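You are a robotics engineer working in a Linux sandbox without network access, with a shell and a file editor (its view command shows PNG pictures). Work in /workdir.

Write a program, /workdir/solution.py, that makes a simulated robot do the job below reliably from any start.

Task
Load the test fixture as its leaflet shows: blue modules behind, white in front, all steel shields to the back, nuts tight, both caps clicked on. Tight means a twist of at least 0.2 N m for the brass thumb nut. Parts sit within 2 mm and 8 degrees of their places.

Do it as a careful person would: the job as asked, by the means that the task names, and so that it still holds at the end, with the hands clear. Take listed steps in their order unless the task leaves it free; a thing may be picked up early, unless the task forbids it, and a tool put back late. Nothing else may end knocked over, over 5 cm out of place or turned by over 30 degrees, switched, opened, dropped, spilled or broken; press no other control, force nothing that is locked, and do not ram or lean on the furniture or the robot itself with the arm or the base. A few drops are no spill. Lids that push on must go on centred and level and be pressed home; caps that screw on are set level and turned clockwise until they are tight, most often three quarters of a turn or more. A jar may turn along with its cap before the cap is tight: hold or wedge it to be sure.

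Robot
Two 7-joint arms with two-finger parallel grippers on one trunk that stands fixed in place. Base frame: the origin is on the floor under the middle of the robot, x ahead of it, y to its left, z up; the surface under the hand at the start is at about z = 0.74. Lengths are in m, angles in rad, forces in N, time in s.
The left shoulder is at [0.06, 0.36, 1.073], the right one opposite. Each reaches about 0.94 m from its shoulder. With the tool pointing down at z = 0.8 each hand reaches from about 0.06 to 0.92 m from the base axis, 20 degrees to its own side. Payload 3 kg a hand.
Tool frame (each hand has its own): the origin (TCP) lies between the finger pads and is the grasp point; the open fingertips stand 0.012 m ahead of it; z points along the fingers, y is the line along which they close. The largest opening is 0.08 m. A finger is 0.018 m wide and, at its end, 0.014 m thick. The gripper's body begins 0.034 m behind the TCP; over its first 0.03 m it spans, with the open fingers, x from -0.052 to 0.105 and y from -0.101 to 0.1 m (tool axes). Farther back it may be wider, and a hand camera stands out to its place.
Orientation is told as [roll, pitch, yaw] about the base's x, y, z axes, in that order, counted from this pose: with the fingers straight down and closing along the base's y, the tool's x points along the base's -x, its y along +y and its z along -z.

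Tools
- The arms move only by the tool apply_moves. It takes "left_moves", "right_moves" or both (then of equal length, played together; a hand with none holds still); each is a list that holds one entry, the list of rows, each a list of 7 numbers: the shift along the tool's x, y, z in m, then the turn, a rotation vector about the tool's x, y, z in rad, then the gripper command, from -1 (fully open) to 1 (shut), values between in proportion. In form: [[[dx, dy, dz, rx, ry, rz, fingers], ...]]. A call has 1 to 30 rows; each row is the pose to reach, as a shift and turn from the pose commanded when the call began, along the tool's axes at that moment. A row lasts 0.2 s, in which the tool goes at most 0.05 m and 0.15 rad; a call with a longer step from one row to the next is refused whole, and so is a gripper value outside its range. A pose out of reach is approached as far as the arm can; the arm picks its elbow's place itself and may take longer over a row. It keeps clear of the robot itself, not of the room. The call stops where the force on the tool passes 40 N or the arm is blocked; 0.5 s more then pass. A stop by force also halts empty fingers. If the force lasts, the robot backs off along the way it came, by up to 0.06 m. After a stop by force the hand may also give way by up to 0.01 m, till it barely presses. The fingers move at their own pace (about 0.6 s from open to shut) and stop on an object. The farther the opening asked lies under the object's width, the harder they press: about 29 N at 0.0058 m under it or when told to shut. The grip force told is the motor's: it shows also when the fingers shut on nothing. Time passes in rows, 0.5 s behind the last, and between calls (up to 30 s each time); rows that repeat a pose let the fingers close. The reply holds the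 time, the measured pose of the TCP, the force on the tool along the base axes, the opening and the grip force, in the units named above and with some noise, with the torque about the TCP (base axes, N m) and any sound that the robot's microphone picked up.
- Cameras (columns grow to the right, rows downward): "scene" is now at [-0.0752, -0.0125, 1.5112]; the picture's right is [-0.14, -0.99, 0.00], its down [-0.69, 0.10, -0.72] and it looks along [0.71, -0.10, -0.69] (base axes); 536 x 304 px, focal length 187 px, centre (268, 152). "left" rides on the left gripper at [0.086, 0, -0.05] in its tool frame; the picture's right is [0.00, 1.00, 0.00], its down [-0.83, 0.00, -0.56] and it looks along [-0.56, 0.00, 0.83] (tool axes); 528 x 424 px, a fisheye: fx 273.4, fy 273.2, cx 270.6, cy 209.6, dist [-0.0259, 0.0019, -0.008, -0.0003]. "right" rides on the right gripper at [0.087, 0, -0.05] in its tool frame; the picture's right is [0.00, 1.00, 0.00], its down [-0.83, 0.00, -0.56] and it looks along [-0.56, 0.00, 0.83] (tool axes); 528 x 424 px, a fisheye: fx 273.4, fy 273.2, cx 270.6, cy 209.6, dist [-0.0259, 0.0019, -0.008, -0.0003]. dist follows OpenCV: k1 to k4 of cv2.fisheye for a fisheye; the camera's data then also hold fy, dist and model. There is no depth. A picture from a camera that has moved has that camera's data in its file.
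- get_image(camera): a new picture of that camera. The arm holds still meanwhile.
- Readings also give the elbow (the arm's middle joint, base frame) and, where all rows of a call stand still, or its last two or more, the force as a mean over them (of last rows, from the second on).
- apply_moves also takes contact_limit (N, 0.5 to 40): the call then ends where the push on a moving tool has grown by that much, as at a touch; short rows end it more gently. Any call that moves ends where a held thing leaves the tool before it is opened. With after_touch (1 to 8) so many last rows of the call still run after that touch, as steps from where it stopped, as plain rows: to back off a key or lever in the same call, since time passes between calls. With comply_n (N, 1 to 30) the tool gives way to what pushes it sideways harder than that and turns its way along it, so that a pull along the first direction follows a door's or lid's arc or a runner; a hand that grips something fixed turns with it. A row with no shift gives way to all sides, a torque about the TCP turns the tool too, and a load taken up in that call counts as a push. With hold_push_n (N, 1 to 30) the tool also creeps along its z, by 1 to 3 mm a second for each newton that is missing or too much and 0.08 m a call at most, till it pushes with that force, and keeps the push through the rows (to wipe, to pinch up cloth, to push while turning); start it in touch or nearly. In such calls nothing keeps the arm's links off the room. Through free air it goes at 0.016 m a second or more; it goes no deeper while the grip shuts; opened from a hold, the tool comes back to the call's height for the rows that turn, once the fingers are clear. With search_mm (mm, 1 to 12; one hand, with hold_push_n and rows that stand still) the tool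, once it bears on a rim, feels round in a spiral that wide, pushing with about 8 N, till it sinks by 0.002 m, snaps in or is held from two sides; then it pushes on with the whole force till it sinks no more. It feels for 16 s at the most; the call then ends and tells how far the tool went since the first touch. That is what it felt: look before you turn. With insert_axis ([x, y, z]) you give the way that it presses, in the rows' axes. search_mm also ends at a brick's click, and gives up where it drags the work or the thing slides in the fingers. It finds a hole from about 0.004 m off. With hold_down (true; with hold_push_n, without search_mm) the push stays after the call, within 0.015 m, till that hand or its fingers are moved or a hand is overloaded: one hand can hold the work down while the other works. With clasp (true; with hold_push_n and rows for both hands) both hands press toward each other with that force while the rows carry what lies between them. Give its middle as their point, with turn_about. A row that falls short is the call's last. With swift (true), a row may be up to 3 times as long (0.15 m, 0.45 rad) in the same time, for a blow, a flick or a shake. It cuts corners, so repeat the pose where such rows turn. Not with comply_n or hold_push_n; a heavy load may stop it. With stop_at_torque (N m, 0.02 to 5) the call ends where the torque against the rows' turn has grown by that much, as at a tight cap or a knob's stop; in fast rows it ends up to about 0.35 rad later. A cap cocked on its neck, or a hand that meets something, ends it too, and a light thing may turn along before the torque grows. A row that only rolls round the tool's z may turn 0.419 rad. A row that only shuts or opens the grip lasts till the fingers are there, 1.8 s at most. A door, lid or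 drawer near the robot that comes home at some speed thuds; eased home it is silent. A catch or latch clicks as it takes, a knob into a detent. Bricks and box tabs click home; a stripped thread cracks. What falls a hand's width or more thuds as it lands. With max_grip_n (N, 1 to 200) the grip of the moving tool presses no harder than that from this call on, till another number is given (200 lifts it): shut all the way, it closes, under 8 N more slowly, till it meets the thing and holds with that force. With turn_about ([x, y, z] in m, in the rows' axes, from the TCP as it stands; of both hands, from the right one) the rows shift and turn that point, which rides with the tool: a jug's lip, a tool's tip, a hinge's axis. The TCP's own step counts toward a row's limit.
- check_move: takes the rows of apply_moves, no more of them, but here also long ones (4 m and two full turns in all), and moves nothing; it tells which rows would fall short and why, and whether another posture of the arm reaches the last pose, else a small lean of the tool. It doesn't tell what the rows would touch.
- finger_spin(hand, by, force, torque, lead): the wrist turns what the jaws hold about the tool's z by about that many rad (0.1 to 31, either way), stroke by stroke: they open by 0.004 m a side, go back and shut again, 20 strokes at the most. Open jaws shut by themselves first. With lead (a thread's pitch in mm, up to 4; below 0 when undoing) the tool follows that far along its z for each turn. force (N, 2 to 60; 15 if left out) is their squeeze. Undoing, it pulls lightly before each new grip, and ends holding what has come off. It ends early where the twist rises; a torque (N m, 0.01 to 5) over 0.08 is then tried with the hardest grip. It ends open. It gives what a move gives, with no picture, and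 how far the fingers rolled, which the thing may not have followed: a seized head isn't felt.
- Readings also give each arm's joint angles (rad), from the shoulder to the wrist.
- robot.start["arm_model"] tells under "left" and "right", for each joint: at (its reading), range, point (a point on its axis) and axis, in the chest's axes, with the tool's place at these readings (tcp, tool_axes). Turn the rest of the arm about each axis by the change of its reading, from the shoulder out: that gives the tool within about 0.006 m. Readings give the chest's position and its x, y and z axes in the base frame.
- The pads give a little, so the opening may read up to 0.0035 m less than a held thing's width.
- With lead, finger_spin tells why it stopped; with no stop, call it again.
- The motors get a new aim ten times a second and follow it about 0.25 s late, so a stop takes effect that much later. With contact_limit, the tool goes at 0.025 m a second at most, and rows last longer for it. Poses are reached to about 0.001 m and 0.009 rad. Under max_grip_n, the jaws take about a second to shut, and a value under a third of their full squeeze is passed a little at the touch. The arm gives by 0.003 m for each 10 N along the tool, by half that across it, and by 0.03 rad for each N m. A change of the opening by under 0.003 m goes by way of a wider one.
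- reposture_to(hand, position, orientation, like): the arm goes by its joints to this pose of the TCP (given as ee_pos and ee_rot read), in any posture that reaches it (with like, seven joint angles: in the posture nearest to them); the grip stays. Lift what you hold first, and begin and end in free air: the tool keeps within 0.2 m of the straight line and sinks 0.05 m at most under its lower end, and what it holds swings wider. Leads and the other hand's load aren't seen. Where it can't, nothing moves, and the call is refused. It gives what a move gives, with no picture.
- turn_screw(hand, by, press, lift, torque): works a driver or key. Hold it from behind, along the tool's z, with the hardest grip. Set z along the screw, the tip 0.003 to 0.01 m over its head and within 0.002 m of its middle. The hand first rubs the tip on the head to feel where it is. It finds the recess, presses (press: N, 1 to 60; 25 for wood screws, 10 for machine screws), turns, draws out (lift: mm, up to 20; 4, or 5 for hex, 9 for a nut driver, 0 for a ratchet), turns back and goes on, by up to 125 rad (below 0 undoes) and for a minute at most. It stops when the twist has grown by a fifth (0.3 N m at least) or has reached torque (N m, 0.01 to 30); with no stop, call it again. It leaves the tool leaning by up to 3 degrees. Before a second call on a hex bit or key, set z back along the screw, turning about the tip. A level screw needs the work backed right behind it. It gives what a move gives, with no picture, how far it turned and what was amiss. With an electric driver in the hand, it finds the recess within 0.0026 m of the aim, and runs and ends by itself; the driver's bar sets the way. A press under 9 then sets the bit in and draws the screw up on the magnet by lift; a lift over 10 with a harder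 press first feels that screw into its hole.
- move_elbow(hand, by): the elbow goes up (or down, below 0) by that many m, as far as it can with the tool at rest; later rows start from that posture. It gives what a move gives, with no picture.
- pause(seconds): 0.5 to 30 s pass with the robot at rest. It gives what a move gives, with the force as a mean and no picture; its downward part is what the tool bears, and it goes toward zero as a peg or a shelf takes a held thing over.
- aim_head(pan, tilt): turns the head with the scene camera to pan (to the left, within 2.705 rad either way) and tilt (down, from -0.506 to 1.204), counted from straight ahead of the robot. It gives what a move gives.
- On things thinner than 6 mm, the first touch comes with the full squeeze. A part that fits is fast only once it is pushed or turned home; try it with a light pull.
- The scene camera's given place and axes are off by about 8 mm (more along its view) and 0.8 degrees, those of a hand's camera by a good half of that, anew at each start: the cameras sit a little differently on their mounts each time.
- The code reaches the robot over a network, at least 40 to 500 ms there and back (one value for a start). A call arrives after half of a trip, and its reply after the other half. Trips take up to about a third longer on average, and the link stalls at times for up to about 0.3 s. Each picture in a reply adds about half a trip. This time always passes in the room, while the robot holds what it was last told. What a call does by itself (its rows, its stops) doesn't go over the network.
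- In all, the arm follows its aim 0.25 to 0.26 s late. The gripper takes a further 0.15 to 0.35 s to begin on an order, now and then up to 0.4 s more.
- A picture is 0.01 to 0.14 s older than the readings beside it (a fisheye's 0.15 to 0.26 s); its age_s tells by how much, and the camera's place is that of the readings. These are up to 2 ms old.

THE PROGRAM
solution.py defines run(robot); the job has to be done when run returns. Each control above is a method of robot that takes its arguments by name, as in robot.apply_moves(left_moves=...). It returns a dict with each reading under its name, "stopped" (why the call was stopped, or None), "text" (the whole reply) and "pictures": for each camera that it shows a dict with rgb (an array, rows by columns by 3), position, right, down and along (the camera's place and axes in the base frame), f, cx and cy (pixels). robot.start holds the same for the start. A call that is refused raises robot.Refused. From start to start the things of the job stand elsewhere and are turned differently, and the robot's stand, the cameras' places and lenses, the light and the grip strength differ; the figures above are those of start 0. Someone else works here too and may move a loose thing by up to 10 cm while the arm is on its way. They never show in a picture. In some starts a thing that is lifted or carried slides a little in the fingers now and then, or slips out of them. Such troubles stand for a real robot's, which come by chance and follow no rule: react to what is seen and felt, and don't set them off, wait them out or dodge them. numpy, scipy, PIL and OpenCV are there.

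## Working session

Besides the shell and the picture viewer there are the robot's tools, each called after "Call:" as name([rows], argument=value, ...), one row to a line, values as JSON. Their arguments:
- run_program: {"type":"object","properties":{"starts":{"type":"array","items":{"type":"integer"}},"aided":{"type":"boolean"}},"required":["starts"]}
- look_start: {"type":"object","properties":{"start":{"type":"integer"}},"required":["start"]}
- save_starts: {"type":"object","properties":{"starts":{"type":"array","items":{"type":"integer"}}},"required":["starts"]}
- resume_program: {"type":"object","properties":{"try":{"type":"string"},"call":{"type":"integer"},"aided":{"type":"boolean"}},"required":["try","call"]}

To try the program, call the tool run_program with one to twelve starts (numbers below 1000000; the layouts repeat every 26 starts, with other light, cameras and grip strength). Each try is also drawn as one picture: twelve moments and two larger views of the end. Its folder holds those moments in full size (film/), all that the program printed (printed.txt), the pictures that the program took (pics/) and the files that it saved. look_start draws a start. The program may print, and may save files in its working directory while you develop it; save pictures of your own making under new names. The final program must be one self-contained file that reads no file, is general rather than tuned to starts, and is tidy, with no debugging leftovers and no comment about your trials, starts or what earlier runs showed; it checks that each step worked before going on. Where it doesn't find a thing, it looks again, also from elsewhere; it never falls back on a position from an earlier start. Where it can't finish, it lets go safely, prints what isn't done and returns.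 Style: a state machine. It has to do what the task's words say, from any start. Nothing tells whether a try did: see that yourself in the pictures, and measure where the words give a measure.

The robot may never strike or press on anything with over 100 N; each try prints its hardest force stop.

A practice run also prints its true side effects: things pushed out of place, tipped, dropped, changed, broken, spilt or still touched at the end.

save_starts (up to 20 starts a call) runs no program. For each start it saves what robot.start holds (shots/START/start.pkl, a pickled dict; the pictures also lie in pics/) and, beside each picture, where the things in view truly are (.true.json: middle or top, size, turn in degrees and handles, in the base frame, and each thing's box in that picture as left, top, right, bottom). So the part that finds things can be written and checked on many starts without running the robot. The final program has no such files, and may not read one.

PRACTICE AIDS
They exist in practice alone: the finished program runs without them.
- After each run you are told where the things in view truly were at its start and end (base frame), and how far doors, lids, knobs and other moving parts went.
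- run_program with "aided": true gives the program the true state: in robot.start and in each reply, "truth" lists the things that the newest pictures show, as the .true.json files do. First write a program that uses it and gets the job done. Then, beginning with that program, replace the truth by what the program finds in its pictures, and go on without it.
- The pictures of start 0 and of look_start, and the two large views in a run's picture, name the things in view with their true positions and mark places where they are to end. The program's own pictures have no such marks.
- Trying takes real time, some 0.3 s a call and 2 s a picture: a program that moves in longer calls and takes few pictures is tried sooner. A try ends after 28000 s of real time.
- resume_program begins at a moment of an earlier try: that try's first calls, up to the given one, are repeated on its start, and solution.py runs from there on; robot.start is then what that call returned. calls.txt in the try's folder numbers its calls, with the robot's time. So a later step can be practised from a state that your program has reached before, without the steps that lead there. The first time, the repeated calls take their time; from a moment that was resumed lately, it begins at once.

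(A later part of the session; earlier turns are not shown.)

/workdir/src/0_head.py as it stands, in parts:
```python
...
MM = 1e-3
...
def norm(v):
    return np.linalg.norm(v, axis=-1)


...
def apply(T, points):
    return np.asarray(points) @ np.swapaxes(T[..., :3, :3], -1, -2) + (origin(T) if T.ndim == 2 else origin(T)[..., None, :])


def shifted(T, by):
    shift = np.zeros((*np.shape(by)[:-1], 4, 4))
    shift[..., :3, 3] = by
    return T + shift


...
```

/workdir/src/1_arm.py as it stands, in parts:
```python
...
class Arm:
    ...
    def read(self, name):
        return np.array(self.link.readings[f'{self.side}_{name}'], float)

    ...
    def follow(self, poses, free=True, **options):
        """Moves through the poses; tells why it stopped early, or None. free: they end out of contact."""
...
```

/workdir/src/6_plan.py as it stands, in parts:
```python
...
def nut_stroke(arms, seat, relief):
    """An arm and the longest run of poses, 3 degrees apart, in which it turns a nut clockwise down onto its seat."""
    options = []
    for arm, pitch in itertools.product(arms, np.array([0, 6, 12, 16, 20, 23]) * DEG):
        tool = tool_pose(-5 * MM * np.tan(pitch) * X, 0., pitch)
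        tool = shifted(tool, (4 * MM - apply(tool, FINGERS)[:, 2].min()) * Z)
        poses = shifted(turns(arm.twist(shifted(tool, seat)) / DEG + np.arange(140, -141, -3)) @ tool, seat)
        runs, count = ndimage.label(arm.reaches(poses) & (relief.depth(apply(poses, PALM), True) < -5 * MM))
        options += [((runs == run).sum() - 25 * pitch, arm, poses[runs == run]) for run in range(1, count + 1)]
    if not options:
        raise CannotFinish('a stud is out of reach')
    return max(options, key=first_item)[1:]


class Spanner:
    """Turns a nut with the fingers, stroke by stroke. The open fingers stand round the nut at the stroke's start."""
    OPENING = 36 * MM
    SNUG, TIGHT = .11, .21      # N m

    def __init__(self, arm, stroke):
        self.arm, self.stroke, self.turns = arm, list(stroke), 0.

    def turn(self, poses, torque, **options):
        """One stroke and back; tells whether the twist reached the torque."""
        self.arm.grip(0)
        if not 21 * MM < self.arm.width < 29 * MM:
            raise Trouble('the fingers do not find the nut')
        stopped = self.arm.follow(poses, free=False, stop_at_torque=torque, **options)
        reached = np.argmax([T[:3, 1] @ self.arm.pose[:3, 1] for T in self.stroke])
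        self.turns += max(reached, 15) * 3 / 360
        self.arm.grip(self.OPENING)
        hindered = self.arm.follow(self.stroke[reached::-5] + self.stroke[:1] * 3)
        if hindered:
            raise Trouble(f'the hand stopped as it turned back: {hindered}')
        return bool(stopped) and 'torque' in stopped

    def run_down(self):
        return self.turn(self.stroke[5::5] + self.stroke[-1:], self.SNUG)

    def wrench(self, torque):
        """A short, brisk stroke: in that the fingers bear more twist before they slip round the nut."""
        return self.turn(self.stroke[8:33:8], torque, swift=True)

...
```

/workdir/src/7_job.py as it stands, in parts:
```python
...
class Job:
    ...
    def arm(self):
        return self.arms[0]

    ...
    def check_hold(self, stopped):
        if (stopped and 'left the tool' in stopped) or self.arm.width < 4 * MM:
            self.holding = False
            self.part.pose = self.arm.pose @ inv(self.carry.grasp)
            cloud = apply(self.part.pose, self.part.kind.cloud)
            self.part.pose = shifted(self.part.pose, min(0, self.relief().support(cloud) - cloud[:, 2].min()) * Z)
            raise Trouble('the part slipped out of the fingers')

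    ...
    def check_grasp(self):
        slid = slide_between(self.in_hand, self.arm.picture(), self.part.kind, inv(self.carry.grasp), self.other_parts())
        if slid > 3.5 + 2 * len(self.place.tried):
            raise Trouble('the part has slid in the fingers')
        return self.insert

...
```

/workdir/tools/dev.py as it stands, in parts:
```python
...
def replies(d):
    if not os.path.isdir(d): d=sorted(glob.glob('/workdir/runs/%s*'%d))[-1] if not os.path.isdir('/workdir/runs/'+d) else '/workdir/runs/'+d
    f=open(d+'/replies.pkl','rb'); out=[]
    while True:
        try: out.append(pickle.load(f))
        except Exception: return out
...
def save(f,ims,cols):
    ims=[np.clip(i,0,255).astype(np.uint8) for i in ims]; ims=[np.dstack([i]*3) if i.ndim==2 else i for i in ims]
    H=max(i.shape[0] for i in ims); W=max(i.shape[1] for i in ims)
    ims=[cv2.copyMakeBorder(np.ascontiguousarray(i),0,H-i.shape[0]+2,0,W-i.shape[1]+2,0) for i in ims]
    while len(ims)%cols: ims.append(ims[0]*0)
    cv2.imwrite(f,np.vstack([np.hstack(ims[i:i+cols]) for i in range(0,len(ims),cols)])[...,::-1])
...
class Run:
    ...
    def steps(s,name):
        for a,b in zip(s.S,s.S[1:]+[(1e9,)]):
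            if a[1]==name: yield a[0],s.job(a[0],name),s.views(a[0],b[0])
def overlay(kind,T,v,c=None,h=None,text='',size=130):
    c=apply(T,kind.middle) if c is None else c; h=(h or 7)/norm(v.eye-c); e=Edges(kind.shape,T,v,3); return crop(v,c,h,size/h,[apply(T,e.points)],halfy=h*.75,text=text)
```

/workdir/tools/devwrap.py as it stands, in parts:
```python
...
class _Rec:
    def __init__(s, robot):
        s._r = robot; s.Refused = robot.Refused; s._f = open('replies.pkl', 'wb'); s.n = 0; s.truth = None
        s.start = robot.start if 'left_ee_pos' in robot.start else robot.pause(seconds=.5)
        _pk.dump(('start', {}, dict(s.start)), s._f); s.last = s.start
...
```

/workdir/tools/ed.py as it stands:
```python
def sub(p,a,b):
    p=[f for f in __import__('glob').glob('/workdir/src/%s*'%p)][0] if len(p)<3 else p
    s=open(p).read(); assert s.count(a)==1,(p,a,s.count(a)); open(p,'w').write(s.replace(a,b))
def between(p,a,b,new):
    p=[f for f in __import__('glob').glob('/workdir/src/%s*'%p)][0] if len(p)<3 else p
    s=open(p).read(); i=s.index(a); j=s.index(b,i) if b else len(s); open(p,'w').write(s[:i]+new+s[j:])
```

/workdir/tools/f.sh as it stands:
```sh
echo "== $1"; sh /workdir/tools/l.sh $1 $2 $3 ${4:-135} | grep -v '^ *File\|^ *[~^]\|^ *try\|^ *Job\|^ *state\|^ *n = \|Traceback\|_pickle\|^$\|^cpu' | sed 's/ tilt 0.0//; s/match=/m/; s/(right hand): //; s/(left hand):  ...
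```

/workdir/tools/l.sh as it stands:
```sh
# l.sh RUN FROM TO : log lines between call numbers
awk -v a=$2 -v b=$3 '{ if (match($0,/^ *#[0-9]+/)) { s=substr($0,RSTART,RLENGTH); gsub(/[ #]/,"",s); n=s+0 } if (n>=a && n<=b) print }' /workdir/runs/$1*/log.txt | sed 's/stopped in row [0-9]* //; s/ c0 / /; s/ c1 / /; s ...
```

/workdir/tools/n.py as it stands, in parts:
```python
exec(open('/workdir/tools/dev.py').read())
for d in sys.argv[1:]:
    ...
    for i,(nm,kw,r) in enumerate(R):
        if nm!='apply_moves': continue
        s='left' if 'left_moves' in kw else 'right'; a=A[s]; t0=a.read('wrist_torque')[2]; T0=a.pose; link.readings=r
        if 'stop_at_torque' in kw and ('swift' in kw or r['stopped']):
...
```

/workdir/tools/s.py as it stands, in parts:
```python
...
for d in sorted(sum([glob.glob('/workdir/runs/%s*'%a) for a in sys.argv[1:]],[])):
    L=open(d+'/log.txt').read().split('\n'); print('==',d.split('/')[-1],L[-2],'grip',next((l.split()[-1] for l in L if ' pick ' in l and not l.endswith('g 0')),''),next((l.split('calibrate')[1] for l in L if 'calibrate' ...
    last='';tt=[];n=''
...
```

```bash
cd /workdir && cat > /tmp/a.py <<'E'
exec(open('/workdir/tools/dev.py').read())
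for d in sorted(glob.glob('runs/035_*')):
  R=replies(d); k=0
  for i,(nm,kw,rr) in enumerate(R):
    if nm=='apply_moves' and 'swift' in kw:
        k+=1
        if 'force on' in (rr['stopped'] or ''): print(d[5:],i,'stroke',k,(np.array(rr['left_ee_pos'])-R[i-1][2]['left_ee_pos'])*1e3,rr['left_wrist_force'],rr['left_width'],rr['stopped'][10:200])
E
python3 /tmp/a.py; cat tools/ed.py; sh tools/f.sh 035_start108 85 125 200
```

```text
035_start105 359 stroke 9 [ 0.6  0.7 -0.6] [1.0, -1.0, 1.0] 0.0252  row 3 (left hand): the force on the tool passed its limit at 40 N (the readings are from after the stop); the commanded pose is now the measured one
035_start107 347 stroke 7 [ 0.9  0.7 -0.5] [-0.3, 1.0, 0.2] 0.0251  row 2 (left hand): the force on the tool passed its limit at 40 N (the readings are from after the stop); the commanded pose is now the measured one
035_start107 422 stroke 13 [-0.7  1.3  0.1] [-1.7, -0.1, 0.4] 0.0248  row 4 (left hand): the force on the tool passed its limit at 40 N (the readings are from after the stop); the commanded pose is now the measured one
035_start107 434 stroke 16 [0.8 1.  0.1] [-1.4, -0.1, 0.7] 0.0244  row 4 (left hand): the force on the tool passed its limit at 40 N (the readings are from after the stop); the commanded pose is now the measured one
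035_start108 309 stroke 6 [ 1.8  0.7 -0.4] [-0.1, 0.6, 1.1] 0.0241  row 2 (left hand): the force on the tool passed its limit at 40 N (the readings are from after the stop); the commanded pose is now the measured one
035_start108 439 stroke 13 [-0.1  0.1  0.4] [-2.5, 2.5, 2.3] 0.0245  row 2 (left hand): the force on the tool passed its limit at 40 N (the readings are from after the stop); the commanded pose is now the measured one
035_start109 287 stroke 4 [ 1.5  0.9 -0.3] [-2.6, 0.3, 1.8] 0.0241  row 2 (left hand): the force on the tool passed its limit at 40 N (the readings are from after the stop); the commanded pose is now the measured one
035_start109 354 stroke 8 [ 0.5  0.9 -0.7] [0.4, -0.6, -1.2] 0.0247  row 3 (left hand): the force on the tool passed its limit at 40 N (the readings are from after the stop); the commanded pose is now the measured one
035_start109 358 stroke 9 [ 2.6  1.2 -0.4] [0.6, -2.5, 0.7] 0.0244  row 3 (left hand): the force on the tool passed its limit at 40 N (the readings are from after the stop); the commanded pose is now the measured one
035_start109 366 stroke 11 [ 0.6  0.4 -0.2] [3.2, -2.8, 0.1] 0.0249  row 2 (left hand): the force on the tool passed its limit at 40 N (the readings are from after the stop); the commanded pose is now the measured one
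035_start109 370 stroke 12 [ 0.4  0.5 -0.5] [0.7, -1.1, -0.5] 0.0252  row 3 (left hand): the force on the tool passed its limit at 40 N (the readings are from after the stop); the commanded pose is now the measured one
035_start111 386 stroke 10 [ 0.7  2.  -0.8] [-0.1, 0.7, -0.8] 0.0247  row 3 (left hand): the force on the tool passed its limit at 40 N (the readings are from after the stop); the commanded pose is now the measured one
035_start111 461 stroke 16 [ 0.5  1.5 -0.1] [0.4, 0.3, 0.0] 0.0248  row 3 (left hand): the force on the tool passed its limit at 40 N (the readings are from after the stop); the commanded pose is now the measured one
035_start113 421 stroke 13 [ 0.9  0.5 -0.1] [-1.2, -0.1, 0.9] 0.0251  row 2 (left hand): the force on the tool passed its limit at 40 N (the readings are from after the stop); the commanded pose is now the measured one
035_start113 429 stroke 15 [1.1 0.9 0.1] [0.6, -1.5, 0.6] 0.0251  row 2 (left hand): the force on the tool passed its limit at 40 N (the readings are from after the stop); the commanded pose is now the measured one
035_start114 348 stroke 8 [ 0.9  1.3 -1.2] [1.1, -0.4, 0.5] 0.0245  row 3 (left hand): the force on the tool passed its limit at 40 N (the readings are from after the stop); the commanded pose is now the measured one
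035_start115 433 stroke 16 [ 2.3  1.7 -0.4] [1.1, -0.7, 0.9] 0.0244  row 3 (left hand): the force on the tool passed its limit at 40 N (the readings are from after the stop); the commanded pose is now the measured one
def sub(p,a,b):
    p=[f for f in __import__('glob').glob('/workdir/src/%s*'%p)][0] if len(p)<3 else p
    s=open(p).read(); assert s.count(a)==1,(p,a,s.count(a)); open(p,'w').write(s.replace(a,b))
def between(p,a,b,new):
    p=[f for f in __import__('glob').glob('/workdir/src/%s*'%p)][0] if len(p)<3 else p
    s=open(p).read(); i=s.index(a); j=s.index(b,i) if b else len(s); open(p,'w').write(s[:i]+new+s[j:])
== 035_start108
 #92-97 c2 inspect m0.73 at [ 730.1 -341.9 740.2] yaw 4.2 tilt 1.1
back contact bar: no hand can take the part where it lies
 #97-101 c3 inspect m0.73 at [ 729.9 -341.7 740.9] yaw 4.1 tilt 2.4
 #101-101 plan right final head -87 z [-10. -4.9] at [ 1.4 95. 18.7] -> [849.8 -49.8] -180
 #101-105 pick pixels_off=3.34 w 15.2 g 44
 #107-113 align m0.59 at [852.2 -48.7 823.8] yaw 179.6 tilt 0.6
 #113-117 insert short=1.39
 #117-126 check m0.70 beside=0.80 over=0.00 TRIES 2 at [850.1 -50.5 775.6] yaw 0.0
back contact bar done
```

```bash
cd /workdir && cat > /tmp/e.py <<'E'
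exec(open('/workdir/tools/ed.py').read())
sub('6',"tool = shifted(tool, (4 * MM - apply(tool, FINGERS)[:, 2].min()) * Z)","tool = shifted(tool, ((4 - 5 * np.sin(pitch)) * MM - apply(tool, FINGERS)[:, 2].min()) * Z)")
sub('6',"self.arm, self.stroke, self.turns = arm, list(stroke), 0.","self.arm, self.stroke, self.turns, self.weak = arm, list(stroke), 0., False")
sub('6',"        stopped = self.arm.follow(poses, free=False, stop_at_torque","        self.weak = self.arm.read('grip_force') < self.AMPLE_GRIP\n        stopped = self.arm.follow(poses, free=False, stop_at_torque")
sub('6',"    SNUG, TIGHT = .11, .21      # N m\n","    SNUG, TIGHT = .11, .21      # N m\n    AMPLE_GRIP = 29             # N\n")
between('6',"    def wrench(self, torque):",None,'''    def wrench(self, torque, brisk):
        """A short stroke. In a brisk one the fingers bear more twist before they slip round the nut."""
        if brisk:
            return self.turn(self.stroke[8:33:8], torque, swift=True)
        return self.turn(self.stroke[2:27:2], torque)

    def tighten(self):
        """Runs the nut down, tightens it and adds a margin; tells whether the twist was felt to be enough."""
        while self.turns < 10:
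            if (self.run_down() or self.turns > 7.5) and any(self.wrench(self.TIGHT, brisk) for brisk in (False, True)):
                for _ in range(8 if self.weak else 2):
                    self.wrench(2 * self.TIGHT, brisk=self.weak)
                return True
        return False
''')
E
python3 /tmp/e.py; cat src/5_search.py
```

```text
# ------------------------------------------------------------------------------------------- finding things

class Relief:
    """A map of how high some things, each a shape with its pose, stand over each place on the table."""
    CELL, CORNER = 2 * MM, np.array([.44, -.76])
    CELLS = grid(np.arange(340), np.arange(720)) * CELL + CORNER

    def __init__(self, table, things):
        self.table, self.heights = table, np.full(self.CELLS.shape[:2], table, np.float32)
        for shape, T in things:
            rows, columns = self.index(apply(T, fill_boxes(shape.boxes, 1.)))
            area = np.s_[rows.min():rows.max() + 1, columns.min():columns.max() + 1]
            above = apply(inv(T), np.insert(self.CELLS[area], 2, 2., -1))
            tops = 2. - entry_into_boxes(above, -T[2, :3], shape.boxes[:, 0], shape.boxes[:, 1])
            self.heights[area] = np.maximum(self.heights[area], tops)
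        self.widened = cv2.dilate(self.heights, cv2.getStructuringElement(cv2.MORPH_ELLIPSE, (9, 9)))

    @classmethod
    def index(cls, points):
        cells = ((points[..., :2] - cls.CORNER) / cls.CELL + .5).astype(int)
        return tuple(np.clip(cells[..., axis], 0, cls.CELLS.shape[axis] - 1) for axis in (0, 1))

    def depth(self, points, widened=False):
        """How deep the deepest of each set of points lies in the things; below 0 if they are clear."""
        return ((self.widened if widened else self.heights)[self.index(points)] - points[..., 2]).max(-1)

    def support(self, points):
        """The height of the surface that lies under most of each set of points."""
        return np.percentile(self.heights[self.index(points)], 45, axis=-1, method='lower')

    def admits(self, tools, openings):
        """In which of these poses the hand touches nothing."""
        return (self.depth(apply(tools, fingers_at(openings))) < -.4 * MM) & (self.depth(apply(tools, PALM), True) < -2 * MM)


class Evidence:
    """Where some pictures show each colour, leaving out what known things cover."""

    def __init__(self, views, things):
        self.views, self.masks, self.layers = views, [view.uncovered(things) for view in views], {}

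    def of(self, colour, points):
        if colour not in self.layers:
            self.layers[colour] = [np.dstack([likeness(colour, view.image * view.arm.balance) * mask, mask]).astype(np.float32)
                                   for view, mask in zip(self.views, self.masks)]
        total = 0
        for view, layer in zip(self.views, self.layers[colour]):
            sight = view.eye - points
            weight = (sight[..., 2] / 16) ** 2 / dot(sight, sight) ** 3
            total = total + cv2.remap(layer, view.project(points).astype(np.float32), None, cv2.INTER_LINEAR) * weight[..., None]
        return total[..., 0] / (total[..., 1] + .02)

    def score(self, signs, poses):
        return sum(weight * self.of(colour, apply(poses, points)).mean(-1) for colour, points, weight in signs)

    def search(self, signs, places, yaws, motions, count):
        """Up to count poses near the places at which the signs show best, each with its score."""
        def best_apart(poses, count, extent):
            scores, kept = self.score(signs, poses), []
            while len(kept) < count and scores.max() > .1:
                kept.append((scores.max(), poses[scores.argmax()]))
                scores[(abs(apply(inv(kept[-1][1]), origin(poses)))[:, :2] < extent).all(1)] = 0
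            return kept

        colour, points, _ = signs[0]
        extent = abs(points).max(0)[:2] + 4 * MM
        shown = np.concatenate([self.of(colour, some[None] + points.mean(0) * Z)[0] for some in np.array_split(places, 4)])
        places = RANDOM.permutation(places[shown > .5])[:3600 // len(yaws)]
        if not len(places):
            return []
        poses = shifted(turns(yaws), places[:, None]).reshape(-1, 4, 4)
        anchors = points[RANDOM.integers(len(points), size=len(poses))] * RANDOM.integers(2, size=(len(poses), 1))
        poses = poses @ pose(anchors * [-1, -1, 0])
        poses = np.array([T for _, T in best_apart(poses, 4 * count + 12, extent / 2)] or poses[:1])
        for spread in (2, 2, 2, 1.5, 1, .7, .4, .2):
            steps = RANDOM.normal(size=(len(poses), 30, motions.shape[1])) * np.linspace(0, spread, 30)[:, None] @ motions.T
            trials = poses[:, None] @ pose(steps[..., :3], steps[..., 3:])
            poses = trials[np.arange(len(poses)), self.score(signs, trials.reshape(-1, 4, 4)).reshape(-1, 30).argmax(1)]
        return best_apart(poses, count, extent)

    def find(self, signs, places, yaws, stride, least):
        """The pose of a single thing, or None if no search gives it the least score."""
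        motions = freedom(stride, stride, yaw=yaws.step / 2)
        matches = [match for _ in range(2) for match in self.search(signs, places, yaws, motions, 2)]
        return max(matches + [(least, None)], key=first_item)[1]


def slab_signs(x0, x1, half, z):
    """The signs of a dark slab, in mm."""
    inside = grid(np.linspace(x0 + 4, x1 - 4, 7), np.linspace(4 - half, half - 4, 14), [z]).reshape(-1, 3) * MM
    return [('dark', inside, 1.), ('dark', np.r_[ring_around(inside, 10 * MM), ring_around(inside, 20 * MM)], -1.)]


def find_fixture(views):
    """The pose of the dark plate with a red and a yellow terminal."""
    discs = [(colour, np.c_[circle(9, 0, side * TERMINAL_Y / MM)[::4], np.zeros(7)] * MM, .5)
             for colour, side in (('red', 1), ('yellow', -1))]
    places = np.insert(Relief.CELLS[::2, ::2].reshape(-1, 2), 2, TABLE_Z + PLATE_HEIGHT, 1)
    T = Evidence(views, []).find(discs + slab_signs(-20, 150, 150, 0), places, range(-40, 41, 4), 4, .85)
    if T is None:
        raise Trouble('the fixture is not in sight')
    return T


def find_furniture(views, fixture, inset):
    """The leaflet and the modules' tray, each as a shape with its pose, as far as they show."""
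    places = np.insert(Relief.CELLS[::3, ::3][inset[::3, ::3] > 0], 2, origin(fixture)[2] - PLATE_HEIGHT, 1)
    foot = grid([2], np.linspace(-205, 205, 16), [5]).reshape(-1, 3) * MM
    rims = np.array([(x, side * y, 2.14 * x) for x in (8, 24) for y in (180, 194, 207) for side in (-1, 1)]) * MM
    signs = [('pale', foot, 1.), ('pale', foot * [-3, 1, 0], -1.), ('table', rims, -.5), ('table', rims * [1, 1.19, 1], .5)]
    leaflet = Evidence(views, [(FIXTURE, fixture)]).find(signs, places, range(-30, 31, 5), 12, .6)
    found = [] if leaflet is None else [(LEAFLET, leaflet)]
    tray = Evidence(views, [(FIXTURE, fixture)] + found).find(slab_signs(-56, 56, 114, 4), places, range(0, 180, 15), 12, .6)
    if tray is not None:
        found.append((TRAY, fit(TRAY, tray, views, freedom(4, 4, yaw=2), [(FIXTURE, fixture)], span=20)))
    return found


def find_table(views):
    """For each cell of a relief, how far it lies inside the green table's edge."""
    shown = Evidence(views, []).of('table', np.insert(Relief.CELLS, 2, TABLE_Z, -1)) > .5
    labels, _ = ndimage.label(ndimage.binary_opening(shown, iterations=3))
    inside = np.zeros(labels.shape, np.uint8)
    if labels.any():
        cells = np.argwhere(labels == np.bincount(labels[labels > 0]).argmax())
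        cv2.fillConvexPoly(inside, cv2.convexHull(cells[:, ::-1].astype(np.int32)), 1)
    return ndimage.distance_transform_edt(inside) * Relief.CELL


def lens_contrast(T, views, x, z):
    """How much darker than its surroundings a module is at a place, given in mm, where its lens might be."""
    rings = apply(T, np.array([np.c_[circle(radius, x), np.full(12, z)] for radius in (2, 4.6)]) * MM)
    lens, around = np.mean([np.median(view.sample(view.project(rings))[..., 2], 1) for view in views], 0)
    return np.clip(1 - lens / (around + 1), -.1, .4)


def resemblance(kind, T, views, blockers):
    """From 0 to about 1, how well the pictures bear out that a part lies so."""
    match = edge_support(kind.shape, T, views, blockers) * (.3 + colour_support(kind.shape, T, views, blockers))
    if kind in (BLUE, WHITE) and tilt_of(T) < 45 * DEG:
        match += .3 * lens_contrast(T, views, LENS_X, 6.6) - .06
    elif kind in (BLUE, WHITE) and tilt_of(T) > 135 * DEG:
        match -= max(.15, *(lens_contrast(T, views, x, 0) for x in (LENS_X, -LENS_X))) - .15
    return match


def level_pose(kind, T, views, relief, blockers):
    """The best pose near T in which the part stands upright on what is under it."""
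    T = flat_pose(origin(T), relief.support(apply(T, kind.cloud)), T)
    return fit(kind.shape, T, views, freedom(2, 2, yaw=0 if kind.is_round else .7 if kind.is_bar else 6), blockers)


def seated_pose(kind, goal, views, blockers):
    """How a part lies at its place, with its resemblance: raised or tilted only if the pictures clearly say so."""
    tilt = .7 if kind.is_bar else 4
    yaw = 0 if kind.is_round else tilt
    level = fit(kind.shape, goal, views, freedom(.6, .6, yaw=yaw / 3), blockers)
    free = fit(kind.shape, goal, views, freedom(1.2, 1.2, 1.5, tilt, yaw), blockers)
    matches = [resemblance(kind, T, views, blockers) for T in (level, free)]
    return max(matches), free if matches[1] > matches[0] + .05 else level


def find_parts(kind, views, places, relief, known, count=1, fallen=False):
    """The best sightings of a kind of part at the places, each a resemblance and a pose. fallen: also tilted or tipped."""
    covering = [(shape, T) for shape, T in known if shape is not NEST.shape or kind.colour == 'pale']
    evidence, sightings = Evidence(views, covering), []
    places = np.c_[places, relief.heights[Relief.index(places)]]
    for rest, loose in itertools.product(kind.rests if fallen else kind.rests[:1], (0, 1) if fallen else (0,)):
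        turnable = not kind.is_round or abs(rest[2, 2]) < .5
        angle, signs = (1.5 if kind.is_bar else 15), kind.signs(rest)
        yaws = range(0, 180, 4 if kind.is_bar else 30) if turnable else [0]
        coarse = freedom(3, 14 if kind.is_bar else 3, loose * (10 if kind.is_bar else 3), 3 * loose * kind.is_bar, angle * turnable)
        for _, T in evidence.search(signs, places, yaws, coarse, count + 1):
            near = sorted(views, key=lambda view: norm(view.eye - origin(T)) + ~view.sees(origin(T)))[:4]
            blockers = [(shape, U) for shape, U in known if norm(origin(U) - origin(T)) < .2]
            fine = freedom(2.5, 2.5, 2 * loose, loose * angle, angle * turnable * (.5 if kind.is_bar else 1))
            sided = turnable and not (kind.is_bar and abs(rest[2, 2]) > .5)
            for turn in turns(range(0, 360, 180 if kind.is_bar else 45 if kind.is_round else 90) if sided else [0]):
                U = fit(kind.shape, T @ turn @ rest, near, fine, blockers, span=16)
                sightings.append((resemblance(kind, U, near, blockers) - .08 * loose - .07 * (rest[2, 2] < .5), U))
                if loose and tilt_of(U) < 20 * DEG:
                    U = level_pose(kind, U, near, relief, blockers)
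                    sightings.append((resemblance(kind, U, near, blockers), U))
    kept = []
    for match, T in sorted(sightings, key=lambda sighting: -sighting[0]):
        if all((abs(apply(inv(U) @ T, kind.middle) - kind.middle) > 1.5 * (kind.bounds[1] - kind.middle)).any() for _, U in kept):
            kept.append((match, T))
    return kept[:count]


def hanging_pose(kind, T, tool, views):
    """The pose of a held bar, which may have sunk or swung about the fingers. Its roll is left as it is."""
    lever, across = origin(T) - origin(tool), T[:3, 0]
    for shift, droop, span in ((2.5, 2.5, 36), (1, .4, 10)):
        swings = [np.r_[np.cross(axis, lever), axis] * angle * DEG for axis, angle in ((across, droop), (Z, .5))]
        T = fit(kind.shape, T, views, np.column_stack([freedom(shift, shift, shift), *swings]), span=span)
    return T


def slide_between(before, after, kind, held, things):
    """By how many pixels a held part has moved from one picture of its own hand to another, as far as that shows."""
    T = before.tool @ held
    things = [(shape, U) for shape, U in things if shape.hides(U, before.eye, apply(T, kind.cloud)).any()]
    mask = before.uncovered(things) - before.uncovered(things + [(kind.shape, T)])
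    rows, columns = np.nonzero(cv2.erode(mask, np.ones((5, 5))))
    if len(rows) < 200:
        return 0.
    slopes = []
    for view in (before, after):
        slope = np.dstack([ndimage.gaussian_filter(np.log(view.image + 20), (1, 1, 0), order) for order in ((0, 1, 0), (1, 0, 0))])
        slopes.append(slope / (norm(slope)[..., None] + .04))
    shifts = grid(*[np.arange(-20, 21)] * 2).reshape(-1, 2)
    pattern, padded = slopes[0][rows, columns], np.pad(slopes[1], ((20, 20), (20, 20), (0, 0)))
    return norm(min(shifts, key=lambda shift: ((padded[rows + shift[0] + 20, columns + shift[1] + 20] - pattern) ** 2).sum()))
```

```bash
cd /workdir && sed -n 1,280p src/3_shape.py
```

```text
# ------------------------------------------------------------------------------------------- shapes

def rectangle(x0, x1, y0, y1):
    return np.array([(x0, y0), (x1, y0), (x1, y1), (x0, y1)], float)


def circle(radius, x=0., y=0.):
    angles = np.linspace(0, 2 * np.pi, 28 if radius > 7 else 12, endpoint=False)
    return np.stack([x + radius * np.cos(angles), y + radius * np.sin(angles)], 1)


class Shape:
    """What a thing looks like: points along its edges, coloured spots and boxes that block the view. Built in mm."""

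    def __init__(self, spacing):
        self.spacing = spacing
        self.edges = np.zeros((0, 4, 3))       # point, tangent and the normals of the two faces that meet there
        self.sharp = np.zeros(0, bool)         # other edges show only against the background
        self.boxes = np.zeros((0, 2, 3))
        self.spots = {}                        # colour: points and their normals

    def edge(self, a, b, first, second, sharp=True):
        count = int(norm(b - a) / self.spacing) + 1
        new = [((a + (b - a) * (i + .5) / count) * MM, unit(b - a), first, second) for i in range(count)]
        self.edges, self.sharp = np.concatenate([self.edges, new]), np.r_[self.sharp, [sharp] * count]

    def spot(self, colour, points, normal=Z):
        new = [(np.array(point) * MM, normal) for point in points]
        self.spots[colour] = np.concatenate([self.spots.get(colour, np.zeros((0, 2, 3))), new])
        return self

    def mark(self, outline, z, normal=Z):
        corners = np.c_[outline, np.full(len(outline), z)]
        for a, b in zip(corners, np.roll(corners, -1, 0)):
            self.edge(a, b, normal, normal)
        return self

    def prism(self, outline, z0, z1, colour=None, ends=(True, True)):
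        corners, rise, square = np.c_[outline, np.full(len(outline), z0)], (z1 - z0) * Z, len(outline) == 4
        following = np.roll(corners, -1, 0)
        normals = unit(np.cross(following - corners, Z))
        for a, b, normal, before in zip(corners, following, normals, np.roll(normals, 1, 0)):
            if ends[0]:
                self.edge(a, b, normal, -Z)
            if ends[1]:
                self.edge(a + rise, b + rise, normal, Z)
            self.edge(a, a + rise, normal, before, square)
            if colour:
                count = int(norm(b - a) / self.spacing / 3) + 1
                self.spot(colour, [a + (b - a) * (i + .5) / count + rise * t for i in range(count) for t in (.25, .75)], normal)
        for share in [(.5, .5, 0)] if square else [(.36, .36, 0), (.48, .18, 0), (.18, .48, 0)]:
            middle, half = corners.mean(0), np.ptp(corners, axis=0) * share
            self.box(middle - half, middle + half + rise)
        return self

    def box(self, low, high):
        self.boxes = np.concatenate([self.boxes, np.array([[low, high]]) * MM])
        return self

    def hides(self, T, eye, points):
        to_shape = inv(T)
        eye = apply(to_shape, eye)
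        margin = .4 * MM
        return entry_into_boxes(eye, apply(to_shape, points) - eye, self.boxes[:, 0] + margin, self.boxes[:, 1] - margin) < 1


def fixture_shape(with_plate):
    shape = Shape(5)
    posts = [(0, TERMINAL_Y, 4 * MM, 13 * MM), (FRONT_ROW, STUD_Y, 3 * MM, STUD_HEIGHT), (BACK_ROW, STUD_Y, 3 * MM, STUD_HEIGHT)]
    for side in (-1, 1):
        shape.mark(circle(13, 0, side * TERMINAL_Y / MM), 0)
        for x, y, radius, height in np.array(posts) * [1, side, 1, 1] / MM:
            shape.prism(circle(radius, x, y), 1, height - 4, ends=(False, False))
            shape.box((x - radius, y - radius, 0), (x + radius, y + radius, height + 1))
        for x in (-10, 140):
            shape.mark(circle(3.8, x, side * 140), .5)
    if with_plate:
        shape.spacing = 12
        shape.prism(rectangle(-20, 150, -150, 150), -PLATE_HEIGHT / MM, 0)
    return shape


def markings_shape():
    """What on the fixture has the colour of a part: its terminals and its lettering."""
    shape = Shape(5).box((-14, -36, 0), (-2, 36, .5)).box((138, -46, 0), (149, 46, .5))
    for side in (-1, 1):
        shape.prism(circle(13, 0, side * TERMINAL_Y / MM), 0, .5).prism(circle(4, 0, side * TERMINAL_Y / MM), 0, 13)
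    return shape


def leaflet_shape():
    """The room that the leaflet takes up as it leans back from its foot."""
    shape, steps = Shape(10), [0, 3, 7, 12, 20, 30, 45, 65, 90, 130]
    for front, back in zip(steps, steps[1:]):
        shape.box((front, -213, 0), (140, 213, back * np.tan(66 * DEG)))
    return shape


def tray_shape():
    shape = Shape(6).prism(rectangle(-56, 56, -114, 114), 0, 4, ends=(True, False)).mark(rectangle(-56, 56, -114, 114), 6)
    for x, y in ((-56, -114), (53, 111)):
        shape.box((x, -114, 0), (x + 3, 114, 6)).box((-56, y, 0), (56, y + 3, 6))
    return shape


def module_shape(colour):
    shape = Shape(2).prism(rectangle(-12.9, 12.9, -7.3, 7.3), 0, 5.7, colour)
    shape.mark(circle(2.9, LENS_X), 6.6).mark(rectangle(2, 11.1, -5.5, 5.5), 7.7).box((-7, -5.5, 5), (11.1, 5.5, 6.8))
    shape.spot(colour, [(x, y, 6) for x in (-10.5, -6, -1) for y in (-5.3, 5.3)] + [(-10, 0, 6)])
    return shape.spot(colour, [(x, y, 0) for x in (-10, -5, 0, 5, 10) for y in (-3, 0, 3)], -Z)


def nut_shape():
    shape = Shape(2.5).prism(circle(12.6), 5, 15, 'brass').prism(circle(6), 0, 5, 'brass')
    shape.mark(circle(3.1), 15).mark(circle(3.1), 0, -Z)
    return shape.spot('brass', [(*p, 15) for p in circle(9)]).spot('brass', [(*p, 5) for p in circle(10)], -Z)


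def cap_shape(colour):
    shape = Shape(2.5).prism(circle(9), 0, 22.2, colour).mark(circle(5), 0, -Z)
    return shape.spot(colour, [(*p, 22) for p in circle(6)]).spot(colour, [(*p, 0) for p in circle(6.9)], -Z)


def nest_shape():
    shape = Shape(7).prism(rectangle(-17, 17, -110, 110), 0, 7.1)
    shape.spacing = 3.5
    for side in (-1, 1):
        y = side * STUD_Y / MM
        shape.prism(rectangle(-17, 17, y - 12, y + 12), 0, 16.6).mark(circle(3.5, 0, y), 16.6).mark(circle(3.5, 0, y), 0, -Z)
        shape.spot('pale', [(*p, 17) for p in rectangle(-11, 11, y - 8, y + 8)])
        for y in POCKETS_Y / MM:
            shape.prism(rectangle(side * 15.3 - 1.5, side * 15.3 + 1.5, y - 10.9, y + 10.9), 7.1, 11.3, ends=(False, True))
    for z, normal in ((8, Z), (0, -Z)):
        shape.spot('pale', [(x, y, z) for x in (-9, 9) for y in range(-95, 96, 19)], normal)
    for side in (-1, 1):
        shape.spot('pale', [(17 * side, y, 4) for y in range(-120, 121, 30)], side * X)
    return shape


def contact_shape():
    shape = Shape(6).prism(rectangle(-8, 8, -134, 134), .7, 10, 'brass').mark(rectangle(-6.7, 6.7, -100, 100), 10.5)
    for side in (-1, 1):
        shape.mark(circle(3.65, 0, side * STUD_Y / MM), 10).mark(circle(3.65, 0, side * STUD_Y / MM), 0, -Z)
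        shape.spot('brass', [(x, side * y, 10) for x in (-4, 4) for y in (105, 113, 130)])
    shape.spot('green', [(0, y, 11) for y in range(-95, 96, 5)])
    return shape.spot('brass', [(0, y, 0) for y in range(-95, 96, 19)], -Z)


FIXTURE = fixture_shape(True).box((-23, -153, -PLATE_HEIGHT / MM), (153, 153, 0))      # with a margin for the fingers
MARKINGS, LEAFLET, TRAY = markings_shape(), leaflet_shape(), tray_shape()


# ------------------------------------------------------------------------------------------- fitting shapes to pictures

class Edges:
    """The visible edges of a shape in one view, with the picture's contrast on lines across them."""
    STEP = .5

    def __init__(self, shape, T, view, span, blockers=()):
        self.view = view
        sight = apply(inv(T), view.eye) - shape.edges[:, 0]
        first, second = dot(sight, shape.edges[:, 2]) > 0, dot(sight, shape.edges[:, 3]) > 0
        edges = shape.edges[(first ^ second) | (first & shape.sharp)]
        edges = edges[in_sight(apply(T, edges[:, 0]), view, [(shape, T), *blockers])]
        self.points, self.count = edges[:, 0], len(edges)
        if not self.count:
            return
        points = apply(T, self.points)
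        self.pixels = view.project(points)
        slopes = (view.project(points[:, None] + 1e-4 * np.eye(3)) - self.pixels[:, None]) / 1e-4
        along = unit(np.einsum('nij,ni->nj', slopes, edges[:, 1] @ T[:3, :3].T))
        self.across = along[:, ::-1] * [1, -1]
        pull = np.einsum('nij,nj->ni', slopes, self.across)
        self.jacobian = np.c_[pull, np.cross(points - origin(T), pull)]     # pixels for each unit of motion
        offsets = np.arange(-span - 1, span + 1.1, self.STEP)
        strip = view.sample(self.pixels[:, None] + self.across[:, None] * offsets[:, None])
        slope = norm(strip[:, 2:] - strip[:, :-2]) / (.06 * strip[:, 1:-1].mean(-1) + 4)
        before, here, after = slope[:, :-2], slope[:, 1:-1], slope[:, 2:]
        self.strength = np.where((here > before) & (here >= after), here ** 2 / (1 + here ** 2), 0)
        between = (before - after) / np.minimum(before - 2 * here + after, -1e-6) / 2
        self.offsets = offsets[2:-2] + self.STEP * np.clip(between, -.5, .5)

    def nearest(self, tolerance):
        """For each point, how many pixels off its best match in the picture lies, and how good that is."""
        merit = self.strength * np.exp(-.5 * (self.offsets / tolerance) ** 2)
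        rows, best = np.arange(self.count), merit.argmax(1)
        return self.offsets[rows, best], merit[rows, best]


def in_sight(points, view, blockers):
    seen, eye = view.sees(points), view.eye
    for shape, T in blockers:
        seen &= ~shape.hides(T, eye, points)
    return seen


def edges_in(views, shape, T, span, blockers):
    return [edges for edges in (Edges(shape, T, view, span, blockers) for view in views) if edges.count]


def freedom(x=0., y=0., z=0., tilt=0., yaw=0.):
    """The motions that a fit may make, one column each, from typical sizes in mm and degrees."""
    sizes = np.array([x * MM, y * MM, z * MM, tilt * DEG, tilt * DEG, yaw * DEG])
    return np.diag(sizes)[:, sizes > 0]


def fit(shape, T, views, motions, blockers=(), span=12):
    """Moves a shape onto the edges in the pictures: a random search, then least squares."""
    found = edges_in(views, shape, T, span, blockers)
    if not found:
        return T
    strength = np.concatenate([edges.strength for edges in found])
    jacobian = np.concatenate([edges.jacobian for edges in found]) @ motions
    best = np.zeros(motions.shape[1])
    for spread, tolerance in ((1, 2), (.4, 1.3), (.15, .9)):
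        bell = -.5 * (np.arange(-8, 9) * Edges.STEP / tolerance) ** 2
        merit = np.exp(ndimage.grey_dilation(np.log(strength + 1e-3), structure=bell[None]))
        merit[:, [0, -1]] = 0
        trials = best + spread * np.r_[[0 * best], RANDOM.normal(size=(120 * len(best), len(best)))]
        columns = np.clip((trials @ jacobian.T + span) / Edges.STEP + .5, 0, merit.shape[1] - 1).astype(int)
        best = trials[(merit[np.arange(len(merit)), columns].mean(1) - .004 * dot(trials, trials)).argmax()]
    T = nudged(T, motions @ best)
    for tolerance in (1.6, 1.1, .8):
        found = edges_in(views, shape, T, 4, blockers)
        if not found:
            break
        offsets, merit = np.concatenate([edges.nearest(tolerance) for edges in found], 1)
        jacobian = np.concatenate([edges.jacobian for edges in found]) @ motions
        weighted = jacobian.T * merit
        step = np.linalg.solve(weighted @ jacobian + np.eye(len(best)), weighted @ offsets - best)
        T, best = nudged(T, motions @ step), best + step
    return T


def edge_support(shape, T, views, blockers=()):
    found = edges_in(views, shape, T, 3, blockers)
    return sum(edges.nearest(1.)[1].sum() for edges in found) / (sum(edges.count for edges in found) + 8)


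def colour_support(shape, T, views, blockers=()):
    total, count = 0., 1.
    for view, (colour, spots) in itertools.product(views, shape.spots.items()):
        points = apply(T, spots[:, 0])
        weights = np.clip(dot(unit(view.eye - points), spots[:, 1] @ T[:3, :3].T) - .15, 0, 1)
        weights *= in_sight(points, view, [(shape, T), *blockers])
        total, count = total + weights @ view.likeness(colour, points[None])[0], count + weights.sum()
    return total / count


def calibrate(fixture, views, arms):
    """Fits the fixture's pose and the cameras' mounts to pictures of the fixture from many sides."""
    whole, marks = fixture_shape(True), fixture_shape(False)
    typical = np.r_[50, 50, 2, 100, np.tile([5, 5, 5, 10, 10, 10], len(arms))] * 1e-3

    def adopt(values):
        values = values * typical
        for arm, mount in zip(arms, values[4:].reshape(-1, 6)):
            arm.mount = pose(mount[:3], mount[3:])
        return nudged(fixture, np.r_[values[:3], 0, 0, values[3]])

    def residuals(values):
        T = adopt(values)
        return np.concatenate([dot(e.view.project(apply(T, e.points)) - e.pixels, e.across) for e in found]) - offsets

    values = np.zeros(len(typical))
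    adopt(values)
    seen = [fit(whole, fixture, [view], freedom(7, 7, 3, 0, 1), span=36) for view in views]
    seen = [fit(whole, T, [view], freedom(2, 2, 2, .5, .5)) for T, view in zip(seen, views)]
    for tolerance in (2, 2, 1.2, .8):
        found = [edges for T, view in zip(seen, views) for edges in edges_in([view], marks, T, 5, ())]
        offsets, merit = np.concatenate([edges.nearest(tolerance) for edges in found], 1)
        for scale in (8, 3, 1, .5):
            error = residuals(values)
            jacobian = np.stack([(residuals(values + d) - error) / .01 for d in .01 * np.eye(len(values))], 1)
            weighted = jacobian.T * merit / (1 + (error / scale / tolerance) ** 2)
            values = values - np.linalg.solve(weighted @ jacobian + np.eye(len(values)), weighted @ error + values)
        seen = [adopt(values)] * len(views)
    return seen[0], min(edge_support(marks, seen[0], [view for view in views if view.arm is arm]) for arm in arms)
```

```bash
cd /workdir && cat > /tmp/a.py <<'E'
exec(open('/workdir/tools/dev.py').read())
for d in sorted(glob.glob('runs/0[23]*')):
    if not os.path.exists(d+'/calls.txt'): continue
    f=d+'/log.txt' if os.path.exists(d+'/log.txt') else d+'/printed.txt'
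    if not os.path.exists(f): continue
    L=open(f).read().split('\n')
    ev=[l for i,l in enumerate(L) if ('slipped out' in l and 'DROP' not in L[i-1]) or 'has slid' in l]
    if not ev: continue
    print(d[5:],'picks',sum(' pick ' in l for l in L),[e[:60] for e in ev][:4])
    if not os.path.exists(d+'/replies.pkl'): continue
    R=replies(d)
    for i,(nm,kw,r) in enumerate(R):
        if 'left the tool' in (r.get('stopped') or ''):
            s='left' if 'left_moves' in kw else 'right'
            print('    ',i,r['stopped'][:18],'of',len(kw[s+'_moves'][0]),'moved',(np.array(r[s+'_ee_pos'])-R[i-1][2].get(s+'_ee_pos',R[i-2][2].get(s+'_ee_pos')))*1e3)
E
python3 /tmp/a.py; ls runs | cut -c1-3 | uniq -c | tr '\n' ' '
```

```text
025_start0 picks 48 ['no. 3 blue module: the part has slid in the fingers', 'no. 3 blue module: the part has slid in the fingers', 'no. 3 blue module: the part has slid in the fingers', 'no. 3 blue module: the part slipped out of the fingers']
     288 stopped in row 19  of 19 moved [-168.3  173.9  -22.2]
     466 stopped in row 8 ( of 20 moved [-21.  -32.   24.7]
     1324 stopped in row 8 ( of 23 moved [ 26.5 -73.9  30. ]
025_start1 picks 42 ['no. 1 white module: the part has slid in the fingers', 'no. 2 white module: the part has slid in the fingers', 'no. 3 white module: the part has slid in the fingers', 'front right thumb nut: the part has slid in the fingers']
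030_start11 picks 36 ['no. 2 white module: the part slipped out of the fingers', 'no. 2 white module: the part has slid in the fingers']
     367 stopped in row 21  of 22 moved [  3.1 -15.6  14.8]
030_start16 picks 4 ['back nest bar: the part slipped out of the fingers']
     74 stopped in row 15  of 20 moved [ 27.5 309.5  69.3]
030_start6 picks 28 ['front nest bar: the part slipped out of the fingers']
     97 stopped in row 13  of 21 moved [-76.2 243.4  63.4]
032_start37 picks 11 ['no. 5 blue module: the part has slid in the fingers']
032_start44 picks 1 ['back nest bar: the part slipped out of the fingers']
     80 stopped in row 6 ( of 20 moved [-18.7 138.6  27.4]
032_start47 picks 2 ['front nest bar: the part slipped out of the fingers']
     98 stopped in row 9 ( of 20 moved [-24.4  65.7  59.7]
032_start51 picks 15 ['no. 2 white module: the part has slid in the fingers']
      1 002       1 004       1 005       1 006       1 007       1 008       1 009       1 010       1 011       3 012       1 013       1 014       1 015       1 016       1 017       1 018       1 019       1 020       1 021       5 022       1 023       1 024       3 025       1 026       1 027       1 028       1 029       8 030       2 031      12 032      10 033       2 034      12 035 
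```

```bash
cd /workdir && for r in 52:91:125 53:115:170 64:105:140; do IFS=: read a b c <<< "$r"; sh tools/f.sh 033_start$a $b $c 170; done; cat > /tmp/a.py <<'E'
exec(open('/workdir/tools/dev.py').read())
ims=[]
for d,n0 in (('52',120),('53',166),('64',134),('59',141),('62',202),('66',331)):
    r=Run('033_start'+d)
    n,j,V=[x for x in r.steps('inspect') if x[0]<n0][-1]
    kind=j.part.kind; T=[s for s in r.S if s[0]>n][0][2]; T=T['parts'][T['part']][1]; c=apply(T,kind.middle)
    for v in V: ims.append(overlay(kind,T,v,h=36 if kind.is_bar else 14,text=d,size=190))
    print(d,[ (t['name'],t['centre'],t['yaw'],t['tilt']) for t in V[-1].truth if norm(np.array(t['centre'])-c)<.03], V[-1].truth[0].keys())
save('/workdir/view/a.png',ims,4)
E
python3 /tmp/a.py
```

```text
== 033_start52
 #91-91 plan right final head -10 z [-0. 0.] at [ 0. 122. 21.5] -> [776.4 -51. ] 180
 #91-95 pick pixels_off=0.21 w 23.9 g 31
DROP front nest bar [ 777.2 -210.8 845.1]
front nest bar: the part slipped out of the fingers
 #99-103 c3 inspect m0.49 at [ 799.2 -165.2 762.4] yaw 173.5 tilt 180.0 TRUE[ 4.8 0.2 -3.4] y-5 t178
front nest bar: the part lies elsewhere than it did
 #103-120 c12 survey NE! CO BL BL NU WH RE fur 2
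 #120-125 c4 inspect m0.43 at [ 802.2 -164.5 759.8] yaw 175.7 tilt 176.9 TRUE[ 1.8 -0.5 -0.8] y-5 t178
front nest bar: no hand can take the part where it lies
 #125-129 c4 inspect m0.53 at [ 804. -165.3 757.1] yaw -5.1 tilt 178.0 TRUE[0. 0.3 1.9] y-5 t178
front nest bar: no hand can take the part where it lies
== 033_start53
 #115-115 plan right final head -3 z [5. 0.] at [ 0. -122. 22.2] -> [777.3 -50. ] 0
 #115-119 pick pixels_off=0.23 w 23.8 g 34
DROP front nest bar [ 782.6 -199.2 846.3]
front nest bar: the part slipped out of the fingers
 #123-127 c4 inspect m0.45 at [ 805.2 -146.8 761.7] yaw -0.6 tilt 180.0 TRUE[ 2.8 -0.2 -2.7] y1 t178
front nest bar: the part lies elsewhere than it did
 #127-144 c12 survey NE! CO BL BL NU WH RE fur 2
 #144-149 c4 inspect m0.36 at [ 805.2 -146.8 761.7] yaw -0.6 tilt 180.0 TRUE[ 2.8 -0.2 -2.7] y1 t178
front nest bar: the part is not where it was
 #149-166 c19 survey CO BL BL NU WH RE NE! fur 2
 #166-171 c4 inspect m0.38 at [ 806.4 -145.7 761.7] yaw -180.0 tilt 180.0 TRUE[ 1.6 -1.3 -2.7] y1 t178
front nest bar: no hand can take the part where it lies
== 033_start64
 #105-105 plan right final head 0 z [10. 0.] at [ 0. -122. 22.9] -> [777.9 -50. ] -0
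 #105-109 pick pixels_off=0.28 w 23.8 g 29
DROP front nest bar [ 778.1 -170.6 848.3]
front nest bar: the part slipped out of the fingers
 #113-117 c3 inspect m0.44 at [ 801.2 -129.4 758.1] yaw 179.6 tilt 175.2 TRUE[-1.2 4.4 0.9] y-1 t178
front nest bar: the part lies elsewhere than it did
 #117-134 c13 survey NE! CO BL BL NU WH RE fur 2
 #134-139 c4 inspect m0.45 at [ 800.7 -121.8 759.1] yaw -2.3 tilt 178.1 TRUE[-0.7 -3.2 -0.1] y-1 t178
front nest bar: no hand can take the part where it lies
 #139-143 c3 inspect m0.47 at [ 799.4 -124.1 762.1] yaw -1.9 tilt 180.0 TRUE[ 0.6 -0.9 -3.1] y-1 t178
front nest bar: no hand can take the part where it lies
52 [('nest bar', [0.804, -0.165, 0.759], -95.0, 178)] dict_keys(['name', 'centre', 'size', 'yaw', 'tilt', 'foot_top_z'])Traceback (most recent call last):
  File "/tmp/a.py", line 6, in <module>
    kind=j.part.kind; T=[s for s in r.S if s[0]>n][0][2]; T=T['parts'][T['part']][1]; c=apply(T,kind.middle)
                                                            ~~~~~~~~~~^^^^^^^^^^^
TypeError: list indices must be integers or slices, not NoneType
```

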